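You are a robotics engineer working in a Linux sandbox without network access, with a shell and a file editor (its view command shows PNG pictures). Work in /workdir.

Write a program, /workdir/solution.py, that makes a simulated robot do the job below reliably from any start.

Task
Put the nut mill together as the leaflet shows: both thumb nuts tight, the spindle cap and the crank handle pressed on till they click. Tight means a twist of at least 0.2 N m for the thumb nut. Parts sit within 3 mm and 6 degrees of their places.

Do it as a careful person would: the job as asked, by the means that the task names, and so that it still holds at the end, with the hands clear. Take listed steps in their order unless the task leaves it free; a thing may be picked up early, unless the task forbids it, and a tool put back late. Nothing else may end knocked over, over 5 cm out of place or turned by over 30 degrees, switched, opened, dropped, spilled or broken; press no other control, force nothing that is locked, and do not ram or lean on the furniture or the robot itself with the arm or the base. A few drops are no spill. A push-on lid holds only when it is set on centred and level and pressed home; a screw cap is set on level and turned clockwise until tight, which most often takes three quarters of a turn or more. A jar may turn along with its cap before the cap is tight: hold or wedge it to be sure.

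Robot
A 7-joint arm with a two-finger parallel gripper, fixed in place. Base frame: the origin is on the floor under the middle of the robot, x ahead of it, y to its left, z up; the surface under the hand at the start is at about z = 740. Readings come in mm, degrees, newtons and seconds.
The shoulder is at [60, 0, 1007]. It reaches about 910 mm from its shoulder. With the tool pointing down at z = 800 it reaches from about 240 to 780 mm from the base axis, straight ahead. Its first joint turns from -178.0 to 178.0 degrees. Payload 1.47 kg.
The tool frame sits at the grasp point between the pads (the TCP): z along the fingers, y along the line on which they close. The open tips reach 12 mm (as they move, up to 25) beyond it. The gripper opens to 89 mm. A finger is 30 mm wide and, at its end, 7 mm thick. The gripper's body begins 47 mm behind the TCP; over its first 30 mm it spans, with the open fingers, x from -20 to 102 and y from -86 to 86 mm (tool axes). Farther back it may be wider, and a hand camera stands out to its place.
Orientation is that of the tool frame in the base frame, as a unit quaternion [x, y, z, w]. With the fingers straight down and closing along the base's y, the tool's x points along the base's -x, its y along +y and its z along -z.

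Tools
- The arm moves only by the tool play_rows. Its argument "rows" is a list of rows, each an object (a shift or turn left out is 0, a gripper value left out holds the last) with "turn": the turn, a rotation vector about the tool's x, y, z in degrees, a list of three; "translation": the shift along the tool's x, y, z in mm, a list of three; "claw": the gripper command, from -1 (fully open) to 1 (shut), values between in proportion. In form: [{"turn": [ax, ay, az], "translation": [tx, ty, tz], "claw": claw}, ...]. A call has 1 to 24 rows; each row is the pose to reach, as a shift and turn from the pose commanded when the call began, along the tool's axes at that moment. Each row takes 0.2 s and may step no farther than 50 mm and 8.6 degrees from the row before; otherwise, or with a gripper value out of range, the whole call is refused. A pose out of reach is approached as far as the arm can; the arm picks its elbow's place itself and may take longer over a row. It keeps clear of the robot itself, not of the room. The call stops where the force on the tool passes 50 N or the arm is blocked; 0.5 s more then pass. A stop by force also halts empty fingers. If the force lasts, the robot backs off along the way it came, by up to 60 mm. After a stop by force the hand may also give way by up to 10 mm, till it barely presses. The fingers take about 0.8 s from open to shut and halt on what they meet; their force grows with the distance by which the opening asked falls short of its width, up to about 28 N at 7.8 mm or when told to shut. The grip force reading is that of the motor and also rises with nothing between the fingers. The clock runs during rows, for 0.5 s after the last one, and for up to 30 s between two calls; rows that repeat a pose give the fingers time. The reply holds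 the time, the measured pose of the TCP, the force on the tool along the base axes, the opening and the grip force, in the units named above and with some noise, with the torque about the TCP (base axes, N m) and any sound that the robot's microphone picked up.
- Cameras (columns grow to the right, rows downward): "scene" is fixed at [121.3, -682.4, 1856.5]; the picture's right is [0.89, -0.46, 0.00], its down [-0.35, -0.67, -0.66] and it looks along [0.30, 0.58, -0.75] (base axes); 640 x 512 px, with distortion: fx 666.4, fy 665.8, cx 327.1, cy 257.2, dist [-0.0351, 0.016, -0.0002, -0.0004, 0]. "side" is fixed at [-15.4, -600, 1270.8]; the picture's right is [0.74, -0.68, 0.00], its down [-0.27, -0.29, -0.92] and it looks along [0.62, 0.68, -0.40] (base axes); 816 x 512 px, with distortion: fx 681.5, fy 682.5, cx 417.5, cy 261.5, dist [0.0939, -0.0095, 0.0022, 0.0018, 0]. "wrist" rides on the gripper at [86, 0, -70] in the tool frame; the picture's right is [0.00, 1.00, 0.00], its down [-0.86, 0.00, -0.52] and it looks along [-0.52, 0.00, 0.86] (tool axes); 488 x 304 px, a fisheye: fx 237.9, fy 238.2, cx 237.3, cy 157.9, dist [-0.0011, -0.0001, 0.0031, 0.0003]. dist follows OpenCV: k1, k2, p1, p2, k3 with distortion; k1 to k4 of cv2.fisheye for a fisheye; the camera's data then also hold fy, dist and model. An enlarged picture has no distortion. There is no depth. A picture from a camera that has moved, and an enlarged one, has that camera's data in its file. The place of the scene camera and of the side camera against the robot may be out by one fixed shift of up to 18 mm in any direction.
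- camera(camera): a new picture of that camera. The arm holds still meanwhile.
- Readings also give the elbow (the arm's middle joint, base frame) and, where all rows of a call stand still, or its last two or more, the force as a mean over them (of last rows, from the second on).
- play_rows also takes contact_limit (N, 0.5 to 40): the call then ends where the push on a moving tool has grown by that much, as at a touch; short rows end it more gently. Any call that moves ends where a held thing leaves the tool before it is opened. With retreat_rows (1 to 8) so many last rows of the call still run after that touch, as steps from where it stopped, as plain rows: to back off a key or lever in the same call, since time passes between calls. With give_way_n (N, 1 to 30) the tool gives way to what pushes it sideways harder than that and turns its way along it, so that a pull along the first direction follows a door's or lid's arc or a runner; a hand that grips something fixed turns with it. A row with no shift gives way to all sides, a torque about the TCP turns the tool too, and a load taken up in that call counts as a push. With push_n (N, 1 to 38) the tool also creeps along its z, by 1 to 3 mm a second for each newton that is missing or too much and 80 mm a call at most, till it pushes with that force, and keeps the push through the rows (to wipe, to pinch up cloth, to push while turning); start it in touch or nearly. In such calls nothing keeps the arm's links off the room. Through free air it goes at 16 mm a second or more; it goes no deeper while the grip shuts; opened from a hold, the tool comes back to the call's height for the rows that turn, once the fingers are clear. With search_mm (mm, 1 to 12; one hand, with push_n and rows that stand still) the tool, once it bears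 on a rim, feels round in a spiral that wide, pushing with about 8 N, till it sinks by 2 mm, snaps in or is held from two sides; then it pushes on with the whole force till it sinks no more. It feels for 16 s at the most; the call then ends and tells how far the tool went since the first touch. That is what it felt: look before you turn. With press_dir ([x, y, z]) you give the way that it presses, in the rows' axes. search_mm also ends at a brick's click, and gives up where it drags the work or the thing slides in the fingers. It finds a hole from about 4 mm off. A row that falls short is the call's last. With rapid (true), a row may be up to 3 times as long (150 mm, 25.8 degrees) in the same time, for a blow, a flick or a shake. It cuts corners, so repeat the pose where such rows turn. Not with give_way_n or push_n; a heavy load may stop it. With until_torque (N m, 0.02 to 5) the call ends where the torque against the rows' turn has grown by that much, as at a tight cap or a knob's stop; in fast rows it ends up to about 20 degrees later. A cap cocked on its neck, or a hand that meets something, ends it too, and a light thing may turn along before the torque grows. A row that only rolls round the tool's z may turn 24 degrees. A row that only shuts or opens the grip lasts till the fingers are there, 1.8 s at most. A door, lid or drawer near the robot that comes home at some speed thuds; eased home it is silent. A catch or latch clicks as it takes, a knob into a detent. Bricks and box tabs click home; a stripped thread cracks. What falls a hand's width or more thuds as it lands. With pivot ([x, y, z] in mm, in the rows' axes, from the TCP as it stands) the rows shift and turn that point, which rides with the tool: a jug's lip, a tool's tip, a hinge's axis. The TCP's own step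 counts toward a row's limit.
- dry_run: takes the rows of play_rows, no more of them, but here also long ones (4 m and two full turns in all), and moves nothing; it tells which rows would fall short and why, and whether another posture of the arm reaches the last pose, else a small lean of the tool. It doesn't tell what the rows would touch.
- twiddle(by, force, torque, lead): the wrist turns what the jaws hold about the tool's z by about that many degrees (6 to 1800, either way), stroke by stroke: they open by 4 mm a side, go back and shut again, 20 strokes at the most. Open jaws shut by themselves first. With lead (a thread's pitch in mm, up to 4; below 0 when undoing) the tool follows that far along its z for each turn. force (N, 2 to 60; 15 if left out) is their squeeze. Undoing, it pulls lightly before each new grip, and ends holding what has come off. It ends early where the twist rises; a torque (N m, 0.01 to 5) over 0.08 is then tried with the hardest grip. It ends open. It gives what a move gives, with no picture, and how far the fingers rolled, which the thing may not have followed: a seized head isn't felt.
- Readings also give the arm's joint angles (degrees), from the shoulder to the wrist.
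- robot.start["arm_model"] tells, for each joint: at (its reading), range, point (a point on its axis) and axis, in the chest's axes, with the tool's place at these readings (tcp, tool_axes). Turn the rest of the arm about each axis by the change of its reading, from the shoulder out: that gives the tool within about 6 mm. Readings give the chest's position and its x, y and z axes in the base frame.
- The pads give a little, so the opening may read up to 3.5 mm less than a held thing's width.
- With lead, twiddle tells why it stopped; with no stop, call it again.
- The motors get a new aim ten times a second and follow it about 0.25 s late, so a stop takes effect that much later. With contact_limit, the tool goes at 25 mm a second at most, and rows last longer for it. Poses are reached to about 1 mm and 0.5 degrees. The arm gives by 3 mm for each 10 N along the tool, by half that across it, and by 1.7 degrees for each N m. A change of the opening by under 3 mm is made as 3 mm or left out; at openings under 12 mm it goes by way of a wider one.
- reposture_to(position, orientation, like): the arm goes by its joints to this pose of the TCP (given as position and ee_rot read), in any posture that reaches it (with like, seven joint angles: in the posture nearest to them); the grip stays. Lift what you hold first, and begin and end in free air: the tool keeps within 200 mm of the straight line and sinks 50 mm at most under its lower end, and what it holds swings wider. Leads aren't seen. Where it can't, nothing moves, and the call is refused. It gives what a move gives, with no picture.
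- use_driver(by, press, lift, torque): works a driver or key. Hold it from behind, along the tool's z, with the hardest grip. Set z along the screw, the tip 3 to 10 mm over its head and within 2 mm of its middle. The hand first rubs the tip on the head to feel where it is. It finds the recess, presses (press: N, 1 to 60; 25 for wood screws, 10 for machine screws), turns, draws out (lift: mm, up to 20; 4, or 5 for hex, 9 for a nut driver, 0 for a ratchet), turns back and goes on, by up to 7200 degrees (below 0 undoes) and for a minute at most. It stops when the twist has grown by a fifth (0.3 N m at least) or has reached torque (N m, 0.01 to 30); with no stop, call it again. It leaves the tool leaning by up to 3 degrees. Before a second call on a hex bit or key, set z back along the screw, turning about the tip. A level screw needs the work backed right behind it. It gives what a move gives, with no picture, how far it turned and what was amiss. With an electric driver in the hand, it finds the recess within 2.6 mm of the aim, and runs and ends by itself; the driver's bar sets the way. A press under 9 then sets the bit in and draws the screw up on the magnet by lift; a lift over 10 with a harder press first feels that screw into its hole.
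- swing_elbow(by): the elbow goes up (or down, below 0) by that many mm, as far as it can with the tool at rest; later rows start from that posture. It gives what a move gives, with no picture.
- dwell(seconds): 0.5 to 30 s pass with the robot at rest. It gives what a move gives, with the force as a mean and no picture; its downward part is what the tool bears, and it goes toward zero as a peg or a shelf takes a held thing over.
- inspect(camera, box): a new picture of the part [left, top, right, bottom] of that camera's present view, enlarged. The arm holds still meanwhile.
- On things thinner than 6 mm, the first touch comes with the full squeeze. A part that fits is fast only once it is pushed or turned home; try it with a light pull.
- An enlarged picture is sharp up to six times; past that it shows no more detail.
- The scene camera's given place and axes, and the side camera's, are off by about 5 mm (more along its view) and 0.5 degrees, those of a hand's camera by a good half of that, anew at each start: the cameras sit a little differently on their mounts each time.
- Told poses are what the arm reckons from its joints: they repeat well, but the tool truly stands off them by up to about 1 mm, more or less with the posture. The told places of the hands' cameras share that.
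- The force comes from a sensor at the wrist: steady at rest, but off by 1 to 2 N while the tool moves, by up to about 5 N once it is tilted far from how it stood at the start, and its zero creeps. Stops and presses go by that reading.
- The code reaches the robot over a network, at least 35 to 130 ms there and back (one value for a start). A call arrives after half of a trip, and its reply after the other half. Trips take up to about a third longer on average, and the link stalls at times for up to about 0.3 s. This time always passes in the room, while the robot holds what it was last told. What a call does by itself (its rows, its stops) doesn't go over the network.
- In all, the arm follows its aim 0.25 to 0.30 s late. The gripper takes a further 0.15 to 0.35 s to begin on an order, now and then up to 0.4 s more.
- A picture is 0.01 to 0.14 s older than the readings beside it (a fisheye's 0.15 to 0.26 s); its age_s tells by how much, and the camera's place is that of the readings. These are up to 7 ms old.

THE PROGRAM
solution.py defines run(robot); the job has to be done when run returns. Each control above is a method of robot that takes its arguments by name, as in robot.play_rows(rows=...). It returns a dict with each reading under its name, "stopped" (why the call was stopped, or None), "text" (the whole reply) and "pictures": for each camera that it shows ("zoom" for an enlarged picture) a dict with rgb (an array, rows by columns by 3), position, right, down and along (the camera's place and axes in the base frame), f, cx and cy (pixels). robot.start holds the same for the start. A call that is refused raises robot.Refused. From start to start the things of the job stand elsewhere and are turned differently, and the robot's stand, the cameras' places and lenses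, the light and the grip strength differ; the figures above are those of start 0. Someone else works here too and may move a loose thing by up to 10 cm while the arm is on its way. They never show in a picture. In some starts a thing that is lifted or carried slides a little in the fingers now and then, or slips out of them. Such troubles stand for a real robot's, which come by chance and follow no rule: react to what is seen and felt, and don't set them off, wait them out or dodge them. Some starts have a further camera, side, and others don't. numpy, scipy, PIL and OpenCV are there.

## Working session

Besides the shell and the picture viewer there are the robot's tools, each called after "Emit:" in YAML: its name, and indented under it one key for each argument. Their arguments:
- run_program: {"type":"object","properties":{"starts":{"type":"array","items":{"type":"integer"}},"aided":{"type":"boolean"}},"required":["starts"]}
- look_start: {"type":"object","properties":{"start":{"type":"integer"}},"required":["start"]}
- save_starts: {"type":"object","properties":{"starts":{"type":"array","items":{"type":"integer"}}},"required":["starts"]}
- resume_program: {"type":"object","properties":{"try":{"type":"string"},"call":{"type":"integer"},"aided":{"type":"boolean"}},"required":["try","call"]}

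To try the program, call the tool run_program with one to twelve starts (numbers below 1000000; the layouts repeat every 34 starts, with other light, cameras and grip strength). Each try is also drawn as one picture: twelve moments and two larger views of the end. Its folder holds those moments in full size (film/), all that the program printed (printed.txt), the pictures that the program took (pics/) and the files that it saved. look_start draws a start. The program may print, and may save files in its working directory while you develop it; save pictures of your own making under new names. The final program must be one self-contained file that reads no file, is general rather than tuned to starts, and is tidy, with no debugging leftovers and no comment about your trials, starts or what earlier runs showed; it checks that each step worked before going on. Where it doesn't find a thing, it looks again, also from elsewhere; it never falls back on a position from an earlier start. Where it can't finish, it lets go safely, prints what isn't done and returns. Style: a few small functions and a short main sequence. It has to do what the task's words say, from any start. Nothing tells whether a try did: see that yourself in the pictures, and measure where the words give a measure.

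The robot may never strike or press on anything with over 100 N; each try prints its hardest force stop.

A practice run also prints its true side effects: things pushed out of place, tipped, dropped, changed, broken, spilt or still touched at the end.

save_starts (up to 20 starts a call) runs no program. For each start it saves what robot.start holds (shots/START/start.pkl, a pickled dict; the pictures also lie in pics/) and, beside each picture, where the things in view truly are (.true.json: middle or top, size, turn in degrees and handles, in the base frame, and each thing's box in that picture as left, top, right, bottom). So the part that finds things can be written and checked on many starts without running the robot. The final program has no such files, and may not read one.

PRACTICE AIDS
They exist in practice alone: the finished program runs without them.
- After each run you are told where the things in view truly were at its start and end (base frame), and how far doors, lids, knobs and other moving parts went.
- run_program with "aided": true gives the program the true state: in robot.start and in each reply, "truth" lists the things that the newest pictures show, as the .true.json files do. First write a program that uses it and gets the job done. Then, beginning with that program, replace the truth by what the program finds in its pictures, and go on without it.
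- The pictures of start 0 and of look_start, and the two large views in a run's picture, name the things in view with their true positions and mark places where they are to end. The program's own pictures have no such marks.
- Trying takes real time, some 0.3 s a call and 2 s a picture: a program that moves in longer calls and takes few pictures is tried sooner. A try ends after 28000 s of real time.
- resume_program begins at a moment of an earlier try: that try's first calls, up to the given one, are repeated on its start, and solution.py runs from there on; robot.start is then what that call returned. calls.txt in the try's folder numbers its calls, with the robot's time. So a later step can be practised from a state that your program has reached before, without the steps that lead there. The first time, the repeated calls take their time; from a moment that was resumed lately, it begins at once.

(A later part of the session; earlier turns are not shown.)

```bash
cd /workdir && wc -l src/*.py && cat src/a_geom.py src/b_shapes.py
```

```text
  184 src/a_geom.py
  114 src/b_shapes.py
  188 src/c_fit.py
  159 src/d_hand.py
  184 src/e_find.py
  221 src/f_plan.py
  194 src/g_bench.py
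  234 src/h_work.py
   12 src/z_main.py
 1490 total
"""Puts the nut mill together, guided by edge models of its parts in the wrist camera."""
import collections
import contextlib
import functools
import itertools

import cv2
import numpy as np
from scipy.spatial import ConvexHull
from scipy.spatial.transform import Rotation

TABLE = 740.0
UP = np.array([0.0, 0.0, 1.0])


# ---------------------------------------------------------------- poses (4 x 4; mm, degrees)

def frame(position=(0, 0, 0), turn=(0, 0, 0)):
    pose = np.eye(4)
    pose[:3, :3] = Rotation.from_rotvec(turn, degrees=True).as_matrix()
    pose[:3, 3] = position
    return pose


def flat(x=0.0, y=0.0, z=0.0, yaw=0.0):
    return frame((x, y, z), (0, 0, yaw))


def above(pose, height):
    return frame(height * UP) @ pose


def inv(pose):
    return np.linalg.inv(pose)


def apply(pose, points):
    return np.asarray(points, float) @ pose[:3, :3].T + pose[:3, 3]


def turn_of(pose):
    return Rotation.from_matrix(pose[:3, :3]).as_rotvec(degrees=True)


def yaw_of(pose):
    return np.degrees(np.arctan2(pose[1, 0], pose[0, 0]))


def tilt_of(pose):
    return np.degrees(np.arccos(np.clip(pose[2, 2], -1, 1)))


def bearing(point):
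    return np.degrees(np.arctan2(point[1], point[0]))


def wrap(angle, period=360):
    return (angle + period / 2) % period - period / 2


def norm(vectors):
    return np.linalg.norm(vectors, axis=-1)


def hand_pose(position, heading, lean=0.0):
    """Fingers down, camera side towards heading and raised by lean."""
    return flat(*position, heading) @ frame(turn=(0, -lean, 0)) @ frame(turn=(180, 0, 0))


# ---------------------------------------------------------------- shapes

class Shape:
    """Convex pieces that hide and obstruct, with the edges and outlines that a camera sees of them."""

    def __init__(self):
        self.hulls, self.cones = [], []
        self.edges = np.zeros((0, 6))
        self.skin = np.zeros((0, 3))
        self.tags = []  # dev

    def line(self, a, b):
        a, b = np.array(a, float), np.array(b, float)
        n = max(2, int(norm(b - a) / 2.5))
        points = a + np.outer((np.arange(n) + 0.5) / n, b - a)
        self.edges = np.r_[self.edges, np.c_[points, np.tile((b - a) / norm(b - a), (n, 1))]]
        self.tags += [('line', tuple(a.tolist()), tuple(b.tolist()))] * n  # dev
        return self

    def circle(self, radius, z, x=0.0, y=0.0):
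        angle = np.linspace(0, 2 * np.pi, int(np.clip(4 * radius, 20, 80)), endpoint=False)
        c, s, o = np.cos(angle), np.sin(angle), 0 * angle
        self.edges = np.r_[self.edges, np.c_[x + radius * c, y + radius * s, z + o, -s, c, o]]
        self.tags += [('circle', radius, z, x, y)] * len(c)  # dev
        return self

    def solid(self, corners):
        self.hulls.append(np.unique(ConvexHull(corners).equations.round(5), axis=0))
        return self

    def lump(self, corners):
        """A convex piece whose edges are not looked for."""
        for a, b in itertools.combinations(np.array(corners, float), 2):
            self.skin = np.r_[self.skin, np.linspace(a, b, int(norm(b - a) / 25) + 2)]
        return self.solid(corners)

    def box(self, xs, ys, zs, drawn=True):
        corners = np.array(list(itertools.product(xs, ys, zs)), float)
        for a, b in itertools.combinations(corners, 2):
            if np.count_nonzero(a != b) == 1:
                self.skin = np.r_[self.skin, np.linspace(a, b, int(norm(b - a) / 5) + 2)]
                if drawn:
                    self.line(a, b)
        return self.solid(corners)

    def lathe(self, profile, x=0.0, y=0.0):
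        """A convex body of revolution from (radius, z) pairs."""
        angle = np.linspace(0, 2 * np.pi, 16, endpoint=False)

        def ring(r, z):
            return np.c_[x + r * np.cos(angle), y + r * np.sin(angle), z + 0 * angle]

        for low, high in zip(profile, profile[1:]):
            if high[1] - low[1] > 3:
                self.cones.append((x, y, *low, *high))
            for r, z in np.linspace(low, high, int((high[1] - low[1]) / 6) + 2):
                self.skin = np.r_[self.skin, ring(r, z)[::1 if r > 7 else 4]]
        return self.solid(np.concatenate([ring(*p) for p in profile]))

    def turned(self, profile, x=0.0, y=0.0):
        for radius, z in profile:
            self.circle(radius, z, x, y)
        return self.lathe(profile, x, y)

    def tube(self, radius, height, bore, chamfer=0.8):
        self.circle(bore, height - chamfer).circle(bore + chamfer, height)
        return self.turned([(radius, 0.5), (radius, height - chamfer), (radius - chamfer, height)])

    def add(self, other, pose):
        """Joins an upright shape on."""
        self.hulls += [planes @ inv(pose) for planes in other.hulls]
        self.edges = np.r_[self.edges, np.c_[apply(pose, other.edges[:, :3]), other.edges[:, 3:] @ pose[:3, :3].T]]
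        self.skin = np.r_[self.skin, apply(pose, other.skin)]
        self.tags += other.tags  # dev
        for x, y, r0, z0, r1, z1 in other.cones:
            x, y, rise = apply(pose, (x, y, 0))
            self.cones.append((x, y, r0, z0 + rise, r1, z1 + rise))
        return self

    @property
    def top(self):
        return self.skin[:, 2].max()

    def outline(self, eye):
        """Edge points with tangents, including the flanks of round pieces as seen from eye."""
        rows = [self.edges]
        self.cone_tags = []  # dev
        for x, y, r0, z0, r1, z1 in self.cones:
            slope = (r1 - r0) / (z1 - z0)
            cosine = (r0 + slope * (eye[2] - z0)) / (np.hypot(eye[0] - x, eye[1] - y) + 1e-9)
            for side in (-1, 1) if abs(cosine) < 0.9 else ():
                angle = np.arctan2(eye[1] - y, eye[0] - x) + side * np.arccos(cosine)
                along = np.array([slope * np.cos(angle), slope * np.sin(angle), 1])
                foot = np.array([x + r0 * np.cos(angle), y + r0 * np.sin(angle), z0])
                n = int(np.clip((z1 - z0) / 1.5, 3, 30))
                points = foot + np.outer((np.arange(n) + 0.5) / n * (z1 - z0), along)
                rows.append(np.c_[points, np.tile(along / norm(along), (n, 1))])
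                self.cone_tags += [('cone', x, y, r0, z0, r1, z1)] * n  # dev
        return np.concatenate(rows)

    def hides(self, points, eye, margin):
        """Which points lie behind the shape, grown by margin, as seen from eye."""
        hidden = np.zeros(len(points), bool)
        for planes in self.hulls:
            start = points @ planes[:, :3].T + planes[:, 3] - margin
            rate = (eye - points) @ planes[:, :3].T + 1e-9
            cross = -start / rate
            enter = np.where(rate < 0, cross, 0).max(1).clip(0)
            hidden |= enter < np.where(rate > 0, cross, 1).min(1).clip(None, 1)
        return hidden

    def distance(self, points):
        return np.min([(points @ h[:, :3].T + h[:, 3]).max(1) for h in self.hulls], 0)


def tip_reach(opening):
    """How far the finger tips stand beyond the TCP."""
    return np.sqrt(55 ** 2 - (opening / 2 - 9.5) ** 2) - 29.5


@functools.lru_cache(None)
def gripper_shape(opening, with_camera=True):
    shape, tip, pad = Shape(), tip_reach(opening), opening / 2
    knuckle = (53 + 0.73 * pad, tip - 66 - 0.3 * pad)
    for side in (-1, 1):
        for half, outline in (
                (16, [(pad, tip), (pad + 7.5, tip), (pad + 7.5, tip - 40), (pad, tip - 40)]),
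                (9, [(pad + 7, tip - 8), (pad + 14, tip - 8), (pad + 14, tip - 40), (pad + 7, tip - 40)]),
                (16, [(pad + 2, tip - 39), (pad + 17, tip - 39), (pad + 17, tip - 50), (min(12, pad + 2), -50), (38, -50)]),
                (9, [(pad + 17, tip - 42), (pad + 34, tip - 60), knuckle, (knuckle[0], knuckle[1] - 12), (45, -98), (38, -50)])):
            shape.lump([(x, side * y, z) for x in (-half, half) for y, z in outline])
    shape.lump([(x * half, y, z) for half, z in ((22, -47), (38, -140), (38, -230)) for x in (-1, 1) for y in (-51, 51)])
    if with_camera:
        shape.box((-57, -30), (-17, 17), (-121, -79), False).box((74, 111), (-15, 15), (-104, -64), False)
        shape.lump([(x, y, z) for x, z in ((35, -130), (35, -112), (85, -85), (85, -100)) for y in (-6, 6)])
    return shape


def leaflet_shape():
    shape, slope = Shape(), np.array([0, 0.5, 0.866])
    for up in (4, 12.5, 100, 188):
        shape.line(up * slope - (201, 0, 0), up * slope + (201, 0, 0))
    for x in (-210.5, -201, -120.8, -40.3, 40.3, 120.8, 201, 210.5):
        shape.line(12 * slope + (x, 0, 0), 188 * slope + (x, 0, 0))
    shape.skin = np.array([up * slope + (x, 0, 0) for x in (-211, 211) for up in range(0, 311, 10)])
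    return shape.solid(np.r_[shape.skin, [(-211, 155, 0), (211, 155, 0)]])


STUD, STUD_TOP, WALL_TOP, FLOOR = 50.0, 170.0, 64.0, 10.0


def base_shape():
    shape = Shape().box((-66, 66), (-66, 66), (0, FLOOR)).box((-42, 42), (46.6, 57.3), (FLOOR, WALL_TOP))
    for side in (-1, 1):
        shape.box((side * 42, side * 58), (-52, 57.3), (FLOOR, WALL_TOP))
        shape.turned([(3.9, WALL_TOP), (3.9, STUD_TOP - 1.4), (2.9, STUD_TOP)], side * STUD)
    return shape


def cup_shape():
    shape = Shape().box((-40, 40), (-46, 46), (0, 48)).box((-9, 9), (-68, -46), (16, 32), False)
    corners = [(-36, -42, 48), (36, -42, 48), (36, 42, 48), (-36, 42, 48)]
    for a, b in zip(corners, corners[1:] + corners[:1]):
        shape.line(a, b)
    return shape


def deck_shape():
    shape = Shape().box((-58, 58), (-52, 52), (0, 6)).circle(4.8, 6, -STUD).circle(4.8, 6, STUD)
    return shape.circle(22.4, 20.2).circle(23.3, 21).turned([(27, 6), (27, 20.2), (26.2, 21)])


def bridge_shape():
    return Shape().box((-64, 64), (-14, 14), (0, 8)).circle(5.6, 8).circle(4.8, 8, -STUD).circle(4.8, 8, STUD)


PIN, IN_STAND = 64.0, 7.0


def crank_shape():
    shape = Shape().tube(10.5, 15.5, 5.4).box((10, 75.5), (-7, 7), (0, 6.5))
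    return shape.turned([(3.9, 6.5), (3.9, 32), (2.9, 33)], PIN)


def spindle_shape():
    shape = Shape().lathe([(4, 0), (4, 6)]).turned([(14.5, 6), (14.5, 10), (8, 34)])
    return shape.turned([(5, 34), (5, 130.5), (3.5, 132)])


def stand_shape():
    return Shape().turned([(22, 0), (22, 13)])


def tip_shape(radius, face, chamfer):
    return Shape().circle(radius, -chamfer).circle(face, 0).lathe([(radius, -20), (radius, -chamfer), (face, 0)])


SHAPES = {
    "base": base_shape(), "cup": cup_shape(), "deck": deck_shape(), "bridge": bridge_shape(),
    "leaflet": leaflet_shape(), "crank": crank_shape(), "spindle": spindle_shape(),
    "stand": stand_shape(), "spindle in stand": spindle_shape().add(stand_shape(), flat(z=-IN_STAND)),
    "knob": Shape().lathe([(3.5, 0), (3.5, 11)]).turned([(3.5, 11), (8, 15), (8, 21.5)]),
    "stud tip": tip_shape(3.9, 2.9, 1.4), "spindle tip": tip_shape(5, 3.5, 1.5), "pin tip": tip_shape(3.9, 2.9, 1.1),
    "burr ring": Shape().tube(22, 28, 16, 1.2),
    "auger": Shape().circle(5.5, 31.2).circle(6.3, 32).turned([(9.4, 1), (9.5, 32)]),
    "hopper": Shape().circle(34.8, 52).circle(23, 0).turned([(26, 0), (26, 17)]).turned([(26, 17), (38, 37.5), (38, 52)]),
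    "sleeve": Shape().tube(9.4, 74, 4.5),
    "nut": Shape().tube(13.4, 14, 4.3),
    "collar": Shape().tube(12, 12, 5.4),
    "red ring": Shape().tube(18, 11, 5.4),
    "cap": Shape().circle(11, 8.7).circle(5.2, 0.6).turned([(11, 0.6), (11, 13.5)]).lathe([(11, 13.5), (4, 18)]),
    "handle": Shape().turned([(12.3, 0.5), (12.3, 26.1)]).circle(13.8, 32.5).circle(11.9, 39.7)
                     .lathe([(12, 27), (13.8, 32.5), (11.9, 39.7)]).lathe([(11.9, 39.7), (4, 43)]),
}
SYMMETRY = {"base": 360, "cup": 360, "crank": 360, "leaflet": 360, "deck": 180, "bridge": 180}


def on_side(height, slope=0.0):
    return frame((0, 0, TABLE + height), (0, 90 - slope, 0))


LYING = {
    "burr ring": [on_side(22)], "spindle": [on_side(15.25, -4.5)], "auger": [on_side(9.5)], "sleeve": [on_side(9.4)],
    "hopper": [on_side(24.7, 18), on_side(52, -90)], "nut": [on_side(13.4)], "collar": [on_side(12)],
    "red ring": [on_side(18)], "crank": [on_side(10.5) @ flat(yaw=yaw) for yaw in (-87, 87)],
    "cap": [on_side(11)], "handle": [on_side(12.3, 2.7)],
}
```

```bash
cd /workdir && cat src/d_hand.py src/g_bench.py
```

```text
# ---------------------------------------------------------------- the arm

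SHOTS = []  # dev
class Mishap(Exception):
    """Something did not go as planned."""


def require(fact, otherwise):
    if not fact:
        raise Mishap(otherwise)


class Hand:
    """Moves the tool to poses in the base frame and takes pictures with the wrist camera."""

    def __init__(self, robot):
        self.robot, self.load, self.held, self.clicked = robot, None, None, False
        self.read(robot.start)
        self.aim = self.pose
        self.lens = robot.start["pictures"]["wrist"]
        self.mount = inv(self.pose) @ camera_pose(self.lens)

    def read(self, reply):
        self.reply = reply
        self.pose = frame(reply["position"], Rotation.from_quat(reply["ee_rot"]).as_rotvec(degrees=True))
        self.opening, self.joints = reply["gripper_width"], reply["joint angles"]
        self.force = np.array(reply.get("mean force", reply["contact_force"]))
        self.clicked |= "snap" in reply["text"]
        if self.load:
            self.load.pose = self.pose @ self.held
        if extra(self): log("      >", [x[:150] for x in extra(self)], self.force, self.opening)  # dev
        return reply["stopped"]

    def do(self, control, **arguments):
        try:
            return self.read(getattr(self.robot, control)(**arguments))
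        except self.robot.Refused as refusal:
            raise Mishap(f"the robot refuses: {refusal}") from None

    def follow(self, poses, opening=None, **options):
        """Plays the poses as rows; returns why the arm stopped, if it did."""
        for first in range(0, len(poses), 24):
            steps = inv(self.aim) @ np.array(poses[first:first + 24])
            rows = [{"translation": s[:3, 3].tolist(), "turn": turn_of(s).tolist()} for s in steps]
            if opening is not None:
                rows[0]["claw"] = float(np.clip(1 - opening / 44.5, -1, 1))
            stopped = self.do("play_rows", rows=rows, **options)
            self.aim = self.pose if stopped else self.aim @ steps[-1]
            if self.load and self.opening < self.least:
                self.load = None
                raise Mishap("the part has slipped out of the fingers")
            if stopped:
                return stopped
        return None

    def travel(self, poses, opening=None):
        """A move through free air that ends at rest."""
        stopped = self.follow(poses + poses[-1:] * 2, opening)
        require(not stopped, stopped)
        if norm(self.pose[:3, 3] - self.aim[:3, 3]) > 8:
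            self.aim = self.pose
            raise Mishap("the arm does not get there")

    def line(self, goal, step=30, opening=None):
        self.travel(straight(self.aim, goal, step), opening)

    def rise(self, height):
        """Goes up until the TCP is that high over the table, gently at first."""
        total = TABLE + height - self.aim[2, 3]
        if total > 1:
            heights = [h for h in (6, 14, 24, 38) if h < total] + list(np.arange(total, 38, -30)[::-1])
            self.travel([raised(self.aim, h) for h in heights or [total]])

    def swing(self, goal, opening=None):
        """Goes round the arm's column, and keeps the wrist off the end of its travel."""
        start, end = polar(self.aim), polar(goal)
        start[3] += 360 * round((-self.joints[6] - start[3]) / 360)
        change = abs(end - start)
        n = int(max(np.hypot(norm(change[1:3]), np.radians(change[0]) * max(start[1], end[1])) / 40,
                    norm([abs((end - start)[[0, 3]].sum()), change[4]]) / 7.5)) + 1
        way = [raised(hand_pose(apply(flat(yaw=azimuth), (radius, 0, z)), azimuth + roll, lean), 0)
               for azimuth, radius, z, roll, lean in np.linspace(start, end, n + 1)[1:-1]]
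        self.travel([pose for leg in zip([self.aim] + way, way + [goal]) for pose in straight(*leg, 45)], opening)

    def feel(self, goal, step, limit):
        """Goes straight towards the goal; tells whether something stopped the tool."""
        stopped = self.follow(straight(self.aim, goal, step), contact_limit=limit)
        self.follow([self.aim] * 2)
        log("      feel", bool(stopped), "left", (self.pose - goal)[:3, 3], "f", self.force, self.opening)  # dev
        return bool(stopped)

    def meets(self, goal, step, limit):
        """Like feel, but a touch counts only if it is felt again on going on slowly."""
        return self.feel(goal, step, limit) and self.feel(goal, 1, limit)

    def grasp(self, thing, grip):
        """Shuts the fingers, which centres the thing between them."""
        self.follow([self.aim], 0)
        log("   grasped", self.opening, self.force)  # dev
        require(abs(self.opening - grip.width) < 3, f"the {thing.kind} is not in the fingers")
        held = inv(self.pose) @ thing.pose
        self.load, self.held, self.least = thing, frame((0, -(held @ grip.tool)[1, 3], 0)) @ held, grip.width / 2
        self.clicked, self.taken_from = False, thing.pose
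        self.pads = flat(*apply(grip.tool, (0, 0, tip_reach(grip.width) - 6)), bearing(grip.tool[:3, 1]) + 90)

    def release(self):
        self.load = None
        self.follow([self.aim], open_for(self.opening))

    def twiddle(self, **how):
        """Turns the load, which stays where it is; returns why the turning stopped, if it did."""
        self.load = None
        stopped = self.do("twiddle", **how)
        self.aim = self.pose
        return stopped

    def bring(self, pose):
        """The tool pose that puts the load at that pose."""
        return pose @ inv(self.held)

    def untwist(self, goal):
        """Takes the goal pose in the arm's plain posture, elbow up."""
        azimuth, _, _, roll, _ = polar(goal)
        self.do("reposture_to", position=goal[:3, 3].tolist(), like=[azimuth, -5, 0, 105, 0, 70, -roll],
                orientation=Rotation.from_matrix(goal[:3, :3]).as_quat().tolist())
        self.aim = goal

    def twisted(self):
        """Whether the elbow has drifted out of the plane between shoulder and tool."""
        return abs(apply(flat(yaw=-bearing(self.pose[:3, 3])), self.reply["elbow"])[1]) > 45 or abs(self.joints[2]) > 60

    def picture(self, box):
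        picture = self.robot.inspect(camera="wrist", box=[int(v) for v in box])["pictures"]["zoom"]
        SHOTS.append((self.pose, self.opening))  # dev
        return View(picture, self.pose, self.mount, self.opening)

    def look(self, thing, margin):
        """An enlarged picture of the thing and margin mm around it."""
        local = apply(inv(self.pose @ self.mount), thing.skin)
        off_axis = norm(local[:, :2]) + 1e-9
        pixels = local[:, :2] * (np.arctan2(off_axis, local[:, 2]) / off_axis * self.lens["f"])[:, None]
        pixels += self.lens["cx"], self.lens["cy"]
        pad = max(margin * self.lens["f"] / norm(local).min(), 12)
        size = np.array(self.lens["rgb"].shape[1::-1])
        return self.picture([*np.clip(pixels.min(0) - pad, 0, size - 40), *np.clip(pixels.max(0) + pad, 40, size)])


def straight(start, goal, step=30):
    shift, turn = goal[:3, 3] - start[:3, 3], turn_of(inv(start) @ goal)
    n = int(max(norm(shift) / step, norm(turn) / 8)) + 1
    return [frame(shift * k / n) @ start @ frame(turn=turn * k / n) for k in range(1, n + 1)]


def polar(pose):
    """Azimuth, radius, height, roll against the arm's plane and lean of a tool pose."""
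    azimuth, heading = bearing(pose[:3, 3]), bearing(pose[:3, 1]) + 90
    return np.array([azimuth, norm(pose[:2, 3]), pose[2, 3], wrap(heading - azimuth), np.degrees(np.arcsin(pose[2, 0]))])


# ---------------------------------------------------------------- keeping track of the table

SEEN = 0.38


def spots(azimuths, radii):
    return [(azimuth, radius) for k, azimuth in enumerate(azimuths) for radius in radii[::(-1) ** k]]


SWEEPS = [spots((39, 13, -13, -39), (350, 515, 700, 890)), spots((-52, -26, 0, 26, 52), (400, 600, 800))]


def sweep(hand, places):
    """Takes two pictures of the table at each azimuth and radius."""
    hand.rise(310)
    views, z = [], hand.aim[2, 3] if hand.load else TABLE + 310
    for azimuth, radius in places:
        reach, lean = (np.interp(radius, (350, 515, 700, 890), v) for v in ((380, 480, 600, 720), (0, 10, 20, 30)))
        hand.swing(raised(hand_pose(apply(flat(yaw=azimuth), (reach, 0, z)), azimuth, lean), 0))
        views += [hand.picture(box) for box in ((60, 0, 245, 185), (230, 0, 415, 185))]
    return Survey(views)


def views_around(hand, base):
    azimuth, views = bearing(base.place), []
    hand.swing(hand_pose(base.place + 310 * UP, azimuth))
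    hand.untwist(hand.aim)
    for roll, height in ((-135, 230), (-45, 300), (45, 230), (135, 300)):
        hand.swing(hand_pose(apply(flat(*base.place, azimuth + roll), (30, 0, height)), azimuth + roll))
        views.append(hand.look(base, 25))
    return views


def close_up(hand, thing):
    """Takes enlarged pictures of a thing on the table from two sides."""
    azimuth, radius, views = bearing(thing.middle), norm(thing.middle[:2]), []
    for side in (-7, 7):
        place = apply(flat(yaw=azimuth + side), (np.clip(radius - 50, 330, 650), 0, TABLE + 285))
        hand.swing(raised(hand_pose(place, azimuth - 3 * side, np.interp(radius, (380, 850), (0, 30))), 0))
        views.append(hand.look(thing, 15))
    return Survey(views)


def first_look(hand):
    """Finds the base and calibrates the camera on it; returns the base and the survey of the table."""
    told = hand.mount.copy()
    hand.rise(360)
    hand.untwist(hand_pose(apply(flat(yaw=39), (380, 0, TABLE + 360)), 39))
    for places in SWEEPS * 2:
        survey = sweep(hand, places)
        base = survey.choose(survey.standing("base", base_shape()), [])
        if base and calibrate(base, views_around(hand, base), survey) > 0.55:
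            return base, Survey(survey.views)
        hand.mount[:] = told
    raise Mishap("the base cannot be found")


class Bench:
    """What is known of the table: the mill as far as it is built, and the things around it."""

    def __init__(self, hand):
        self.hand, self.failed = hand, []
        self.mill, survey = first_look(hand)
        self.things, missing = [self.mill] + survey.leaflet(), []
        for kind in list(COLOURS)[1:]:
            for _ in range(2 if kind in ("nut", "sleeve") else 1):
                thing = survey.choose(survey.standing(kind), self.things)
                (self.things if thing else missing).append(thing or Thing(kind, np.eye(4)))
        parts = [t for t in self.things if t.kind != "leaflet"]
        refine(parts, survey.views, self.things, reaches=(1.5, 1, 0.7, 0.5), calibrate=True)
        log("mount", hand.mount[:3, 3], turn_of(hand.mount))  # dev
        area = ConvexHull(np.concatenate([t.skin[:, :2] for t in parts])).equations
        self.outside = (CELLS @ area[:, :2].T + area[:, 2]).max(-1)
        self.clutter = np.zeros(self.outside.shape)
        for thing in missing:
            self.search(thing, SWEEPS[::-1])
            self.things.append(thing)
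        self.clutter[(cv2.dilate(unexplained(survey.views, self.things), np.ones((9, 9))) > 0.2) & (self.outside > 5)] = 1

    def part(self, kind):
        return next(t for t in self.things if t.kind == kind)

    def others(self, thing):
        return [t for t in self.things if t is not thing]

    def room(self, part):
        return Room(self.others(part), self.outside, self.clutter, self.failed)

    def search(self, thing, sweeps=None):
        """Looks for a thing that has moved or fallen over: near its last place, then all over the table."""
        hand, kind = self.hand, thing.kind
        azimuth, radius = bearing(thing.place), norm(thing.place[:2])
        resting = [t for t in self.others(thing) if t is not hand.load]
        known = [t for t in resting if (t.kind, kind) != ("stand", "spindle")]
        barred = (self.clutter > 0) | (self.outside > 250)
        for places in sweeps or [spots((azimuth - 8, azimuth + 8), (radius - 60, radius + 60))] + SWEEPS:
            survey = sweep(hand, places)
            candidates = list(survey.standing(kind, thing.shape if thing is self.mill else None, barred=barred))
            candidates += survey.lying(kind, resting, barred) if kind in LYING else []
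            found = survey.choose(candidates, known)
            if found and kind in LYING:
                found = close_up(hand, found).choose(candidates, known, blur=0.5)
            FINDS.append((len(SHOTS), kind, [(t.kind, t.pose.copy()) for t in known], STEP[0], [t.pose for t in candidates], found and found.pose))  # dev
            if found:
                thing.pose, thing.shape = found.pose, found.shape
                return
        raise Mishap(f"the {kind} cannot be found")

    def measure(self, thing, view, shifts, slack, others, blur=0.7, pivot=np.eye(4)):
        """How well the view shows the thing within the shifts of its pose, and in which pose it does."""
        trial = Thing(thing.kind, thing.pose, thing.shape)
        snap(trial, [view], shifts, others, blur, pivot)
        met = refine([trial], [view], others, slack, (2, 1.5, 1, 0.7, 0.5, 0.4, 0.4), pivot=pivot)
        score = snap(trial, [view], np.eye(4)[None], others, 0.35 if "tip" in thing.kind else 0.7)
        log("   see", thing.kind, float(score), float(met), "d", (trial.place - thing.place) @ view.tool[:3, :3], "turn", turn_of(inv(thing.pose) @ trial.pose), versus(self.hand, trial))  # dev
        shot(view, [trial], others, thing.kind)  # dev
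        note(self, trial, thing.pose, score, others)  # dev
        return score, trial.pose

    def sight(self, thing, reach, others=None):
        """Measures a resting thing that is at most reach mm off; false if its place is in view and it is not there."""
        shifts = shift_grid(reach, reach / 8, np.arange(-3, 3.1) if thing.oriented else [0])
        view, others = self.hand.look(thing, reach + 6), others or self.others(thing)
        score, pose = self.measure(thing, view, shifts, ON_TABLE, others, max(reach / 7, 0.6), thing.level)
        if score > SEEN:
            thing.pose = pose
        return score > SEEN or len(view.edges(thing, others)) < 25 or not view.inside(view.pixels(thing.middle))

    def sight_load(self):
        """Measures how the load sits in the fingers; it may have slid down in them."""
        hand, load = self.hand, self.hand.load
        view, slack = hand.look(load, 16), (0.07, 1, 3, 0.3, 0.2, 1)
        firm, slid = (self.measure(load, view, np.array([flat(z=z) for z in drops]), slack, [self.mill], pivot=hand.pads)
                      for drops in (np.r_[-1.5:2:0.5], np.r_[-13:-1.5:0.5, 2:6:0.5]))
        score, pose = slid if slid[0] > firm[0] + 0.03 else firm
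        if score > 0.3:
            load.pose, hand.held = pose, inv(hand.pose) @ pose

    def sight_on_mill(self, part, seat, span):
        """Looks for the part on its seat and up to span mm above; returns its height there, or None."""
        trial = Thing(part.kind, self.mill.pose @ seat)
        view, slack = self.hand.look(trial, 10 + span / 2), (0.1, 0.1, 1, 0.1, 0.1, 2)
        near = shift_grid(2 if part.kind == "cup" else 0.5, 0.5, range(-5, 6) if part.kind == "crank" else [0])
        seated = self.measure(trial, view, near, slack, [self.mill])
        high = self.measure(trial, view, np.array([flat(z=z) for z in np.arange(4, span, 0.5)]), slack, [self.mill])
        score, pose = high if high[0] > seated[0] + 0.05 else seated
        log("SEAT", part.kind, float(seated[0]), float(high[0]), (inv(trial.pose) @ pose)[:3, 3], round(yaw_of(inv(trial.pose) @ pose), 1), versus(self.hand, trial, True))  # dev
        if score < SEEN:
            return None
        part.pose = pose
        return pose[2, 3] - trial.place[2]

    def hover(self, seat, roll):
        place = apply(self.mill.pose, (*seat[:2, 3], self.mill.shape.top + 70))
        self.hand.rise(place[2] - TABLE)
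        self.hand.swing(raised(hand_pose(place, bearing(place) + roll), 0), 89)

    def locate(self, part, seat, span):
        """Finds the part on the mill, from up to three sides, or else on the table; returns its height over the seat."""
        if self.over_mill(part):
            for roll in (None, -100, 100):
                if roll:
                    self.hover(seat, roll)
                height = self.sight_on_mill(part, seat, span if roll else 20)
                if height is not None:
                    return height
        self.search(part)
        return np.inf

    def over_mill(self, part):
        return self.mill.shape.distance(apply(inv(self.mill.pose), [(*part.place[:2], TABLE + 5)]))[0] < 20

    def crank_turn(self, seat):
        """By how many degrees the crank has turned out of its place."""
        crank, turns = Thing("crank", self.mill.pose @ seat), np.array([flat(yaw=yaw) for yaw in range(-180, 180)])
        for roll in (0, 100, -100):
            self.hover(flat(), roll)
            score, pose = self.measure(crank, self.hand.look(self.mill, 20), turns, (0.5, 0.5, 0.3, 0.1, 0.1, 5), [], pivot=inv(DROOP))
            log("CRANK", float(score), yaw_of(inv(crank.pose) @ pose), versus(self.hand, crank, True))  # dev
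            if score > 0.3:
                return yaw_of(inv(crank.pose) @ pose)
        raise Mishap("the crank is not seen")

    def relax_arm(self):
        if self.hand.twisted():
            log("UNTWIST", self.hand.joints)  # dev
            self.hand.swing(hand_pose(self.mill.place + 360 * UP, bearing(self.mill.place)))
            self.hand.untwist(self.hand.aim)

    def join(self, part, seat):
        self.things.remove(part)
        self.mill.shape.add(part.shape, seat)
```

```bash
cd /workdir && cat src/h_work.py src/z_main.py
```

```text
# ---------------------------------------------------------------- handling parts

CRUISE = 285.0
DROOP = frame((0, 0, 0.6), (0, 3.6, 0))


def at_height(tool, height):
    return raised(tool, TABLE + height - tool[2, 3])


def take(bench, part, grip):
    """Comes down on the part, measuring it on the way, and grips it."""
    hand = bench.hand
    bench.failed.append(part.pose @ grip.tool)
    hand.swing(at_height(part.pose @ grip.tool, CRUISE), open_for(grip.width))
    clear = part.skin[:, 2].max() - apply(part.pose @ grip.tool, (0, 0, tip_reach(grip.width)))[2]
    require(bench.sight(part, 8), f"the {part.kind} is not at its place")
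    hand.line(raised(part.pose @ grip.tool, clear + 25))
    require(bench.sight(part, 4), f"the {part.kind} has moved")
    hand.line(raised(part.pose @ grip.tool, clear + 10))
    require(not hand.meets(part.pose @ grip.tool, 4, 6), f"something is in the way of the {part.kind}")
    require(bench.sight(part, 3), f"the {part.kind} has moved")
    hand.grasp(part, grip)
    bench.failed.pop()
    if part.shape is SHAPES["spindle in stand"]:
        part.shape = SHAPES["spindle"]
        bench.things.append(Thing("stand", above(part.pose, -IN_STAND)))


def carry_over(bench, pose):
    """Carries the load over that pose, higher than the mill."""
    hand = bench.hand
    body = np.r_[apply(hand.held, hand.load.shape.skin), gripper_shape(round(hand.opening)).skin]
    height = bench.mill.shape.top + 40 - min((body @ tool[2, :3]).min() for tool in (hand.aim, hand.bring(pose)))
    hand.rise(height)
    hand.swing(at_height(hand.bring(pose), height))
    bench.sight_load()


def set_down(bench, place):
    hand = bench.hand
    carry_over(bench, place)
    hand.line(raised(hand.bring(place), 30))
    bench.sight_load()
    if not hand.meets(hand.bring(above(place, 12)), 4, 5):
        hand.meets(hand.bring(above(place, -1.5)), 1, 4)
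    part = hand.load
    hand.release()
    part.pose = place


def make_room(bench, part, seats):
    """Moves a part that no grip can take straight to its seat."""
    hand, room = bench.hand, bench.room(part)
    grip = plan_righting(part, seats, room)
    if not grip and part.lying:
        grip = plan_move(part, part.pose, room, lambda moved: plan_righting(moved, seats, room))
    if grip:
        log("regrip", part.kind, float(grip.cost), polar(part.pose @ grip.tool), polar(grip.goal @ grip.tool))  # dev
        take(bench, part, grip)
        set_down(bench, grip.goal)
    elif grip := plan_drag(part, seats, room):
        log("drag", part.kind, float(grip.cost), polar(part.pose @ grip.tool), polar(grip.goal @ grip.tool))  # dev
        take(bench, part, grip)
        hand.feel(above(hand.bring(grip.goal), 1), 3, 6)
        hand.release()
    require(grip, f"the {part.kind} cannot be gripped where it is")
    hand.rise(CRUISE)
    if part.lying:
        bench.search(part)


def height_over(seat, thing):
    return apply(inv(seat), thing.place)[2]


def line_up(bench, step, seat):
    """Holds the part over its seat and measures both; returns the pose that the part is to take."""
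    hand, mill = bench.hand, bench.mill
    hand.line(hand.bring(mill.pose @ seat @ flat(z=step.entry + (36 if step.guide else 22))))
    require(bench.sight(mill, 3), "the mill has moved")
    goal = mill.pose @ seat
    tip = step.guide and Thing(step.guide, goal @ flat(z=step.entry))
    if tip and bench.sight(tip, 2 if step.guide == "stud tip" else 3, [hand.load]):
        goal[:3, 3] = apply(tip.pose, (0, 0, -step.entry))
    bench.sight_load()
    return goal


def lower(hand, step, goal):
    """Lowers the part until it is stopped or at its seat; tells whether it has gone in."""
    end = step.short or -1.5
    hand.line(hand.bring(goal @ flat(z=step.entry + 12)))
    for height, pace, limit in ((step.entry - 6, 1.2, 4), (end + 7, 4, 8), (end, 1, 6)):
        tool = hand.bring(goal @ flat(z=max(height, end)))
        if tool[2, 3] < hand.pose[2, 3] - 1 and hand.meets(tool, pace, limit):
            break
    log("   lowered to", float(height_over(goal, hand.load)))  # dev
    return height_over(goal, hand.load) < step.short + step.play


def insert(bench, step, seat):
    """Carries the part to the mill and into its seat. Where it meets a rim, aims again a little aside."""
    hand, mill = bench.hand, bench.mill
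    carry_over(bench, mill.pose @ seat)
    if not bench.sight(mill, 8):
        bench.search(mill)
        carry_over(bench, mill.pose @ seat)
    for aside in ((0, 0, 0), (0, 0, 0), (0.9, 0, 0), (-0.9, 0, 0), (0, 0.9, 0), (0, -0.9, 0)):
        goal = frame(hand.aim[:3, :3] @ aside) @ line_up(bench, step, seat)
        if lower(hand, step, goal):
            return
        hand.feel(frame((step.entry + 10 - height_over(goal, hand.load)) * goal[:3, 2]) @ hand.aim, 4, 20)
    raise Mishap(f"the {step.kind} does not go in")


def slide_back(bench):
    bench.hand.line(above(bench.hand.aim, 2))
    bench.hand.feel(frame(5 * bench.mill.pose[:3, 1]) @ bench.hand.aim, 1, 3)


def tighten(bench):
    for _ in range(5):
        if stopped := bench.hand.twiddle(by=1800, force=15, torque=0.3, lead=1.25):
            break
    require("twist" in str(stopped), "the nut does not get tight")


def press(bench):
    hand = bench.hand
    free = hand.force
    for _ in range(12):
        if not hand.clicked and norm(hand.force - free) < 30:
            hand.feel(frame(-3 * hand.load.pose[:3, 2]) @ hand.aim, 1, 20)
    log("   pressed", (inv(bench.mill.pose) @ hand.load.pose)[:3, 3], hand.clicked, hand.force)  # dev
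    hand.line(hand.pose)
    require(hand.clicked, f"the {hand.load.kind} does not click")


def press_and_align(bench):
    """Presses the handle on, and by it turns the crank into line with the bridge."""
    hand, mill = bench.hand, bench.mill
    press(bench)
    off = bearing(apply(inv(mill.pose), hand.load.place))
    log("   crank off", float(off))  # dev
    if abs(off) > 2:
        turns = np.linspace(0, -off, int(abs(off) / 3) + 2)
        hand.travel([mill.pose @ flat(yaw=turn) @ inv(mill.pose) @ hand.aim for turn in turns])


# ---------------------------------------------------------------- the job

# A step: the part's seat on the base; how high over it the part meets the mill; the tip that it goes over; how high
# the hand has to let go; how much higher the part may stop and still be in; and what is done with it then.
Step = collections.namedtuple("Step", "kind seat entry guide short play finish", defaults=(None, 0, 2.5, None))
STEPS = [
    Step("cup", flat(z=12), 54, finish=slide_back),
    Step("deck", flat(z=66), 104),
    Step("burr ring", flat(z=72), 15),
    Step("spindle", flat(z=68), 32),
    Step("auger", flat(z=102), 98, "spindle tip", short=11),
    Step("sleeve", flat(-STUD, 0, 72), 98, "stud tip"),
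    Step("sleeve", flat(STUD, 0, 72), 98, "stud tip"),
    Step("hopper", flat(z=87), 113, short=11),
    Step("bridge", flat(z=146), 54),
    Step("nut", flat(-STUD, 0, 154), 16, "stud tip", play=12, finish=tighten),
    Step("nut", flat(STUD, 0, 154), 16, "stud tip", play=12, finish=tighten),
    Step("collar", flat(z=154), 46, "spindle tip"),
    Step("red ring", flat(z=166), 34, "spindle tip"),
    Step("crank", flat(z=177), 23, "spindle tip"),
    Step("cap", flat(z=194), 6, "spindle tip", play=5, finish=press),
    Step("handle", flat(z=177) @ DROOP @ flat(PIN, 0, 7), 26, "pin tip", play=12, finish=press_and_align),
]


def resting(step):
    """Where the part lies once it is let go: the crank hangs a little on the spindle."""
    return step.seat @ DROOP if step.kind == "crank" else step.seat


def mount(bench, step, part):
    """Takes the part from where it is to its seat, fastens it and lets go."""
    hand, mill = bench.hand, bench.mill
    seat = flat(y=-5) @ step.seat if step.kind == "cup" else step.seat
    if step.kind == "handle":
        seat = flat(yaw=bench.crank_turn(flat(z=177) @ DROOP)) @ seat
    for _ in range(5):
        bench.relax_arm()
        seats = turns_of(step.kind, mill.pose @ seat @ flat(z=step.short))
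        grips = top_grips(HOLDS["nut"], (0,)) if step.kind == "nut" else None
        if grip := (step.kind == "spindle" or not part.lying) and plan_grip(part, seats, bench.room(part), grips):
            break
        make_room(bench, part, seats)
    require(grip, f"the {step.kind} cannot be gripped where it is")
    log("plan", step.kind, float(grip.cost), polar(part.pose @ grip.tool), polar(grip.goal @ grip.tool))  # dev
    seat = inv(mill.pose) @ grip.goal @ flat(z=-step.short)
    take(bench, part, grip)
    if not (bench.over_mill(part) and height_over(mill.pose @ seat, part) < step.play):
        insert(bench, step, seat)
    if step.finish:
        step.finish(bench)
    hand.release()
    hand.line(above(hand.aim, 25), 8)


def back_off(bench):
    """Puts down what the hand holds and takes the hand out of the way."""
    hand = bench.hand
    with contextlib.suppress(Mishap):
        if hand.load and norm(hand.load.place - hand.taken_from[:3, 3]) > 5:
            set_down(bench, hand.taken_from)
    hand.release()
    hand.rise(CRUISE)


def fit(bench, step):
    """Fits one part and sees that it sits. After a mishap, finds the part again and starts over."""
    part = bench.part(step.kind)
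    for _ in range(8):
        try:
            mount(bench, step, part)
            fastened = True
        except Mishap as mishap:
            log("MISHAP", mishap, bool(bench.hand.load), "hand at", (inv(bench.mill.pose) @ bench.hand.pose)[:3, 3], versus(bench.hand, part, True))  # dev
            print(f"{mishap}; looking again")
            back_off(bench)
            fastened = not step.finish
        height = bench.locate(part, resting(step), step.entry + 6)
        if fastened and height < 2.5:
            bench.hand.rise(CRUISE)
            return bench.join(part, step.seat)
    raise Mishap(f"the {step.kind} could not be fitted")


def run(robot):
    hand, bench, todo = Hand(robot), None, list(STEPS)
    try:
        bench = Bench(hand)
        while todo:
            fit(bench, todo[0])
            todo.pop(0)
        print("The mill is put together.")
    except Mishap as mishap:
        print(f"Stopping: {mishap}. Not fitted: {', '.join(step.kind for step in todo)}.")
        with contextlib.suppress(Mishap):
            back_off(bench) if bench else hand.rise(CRUISE)
```

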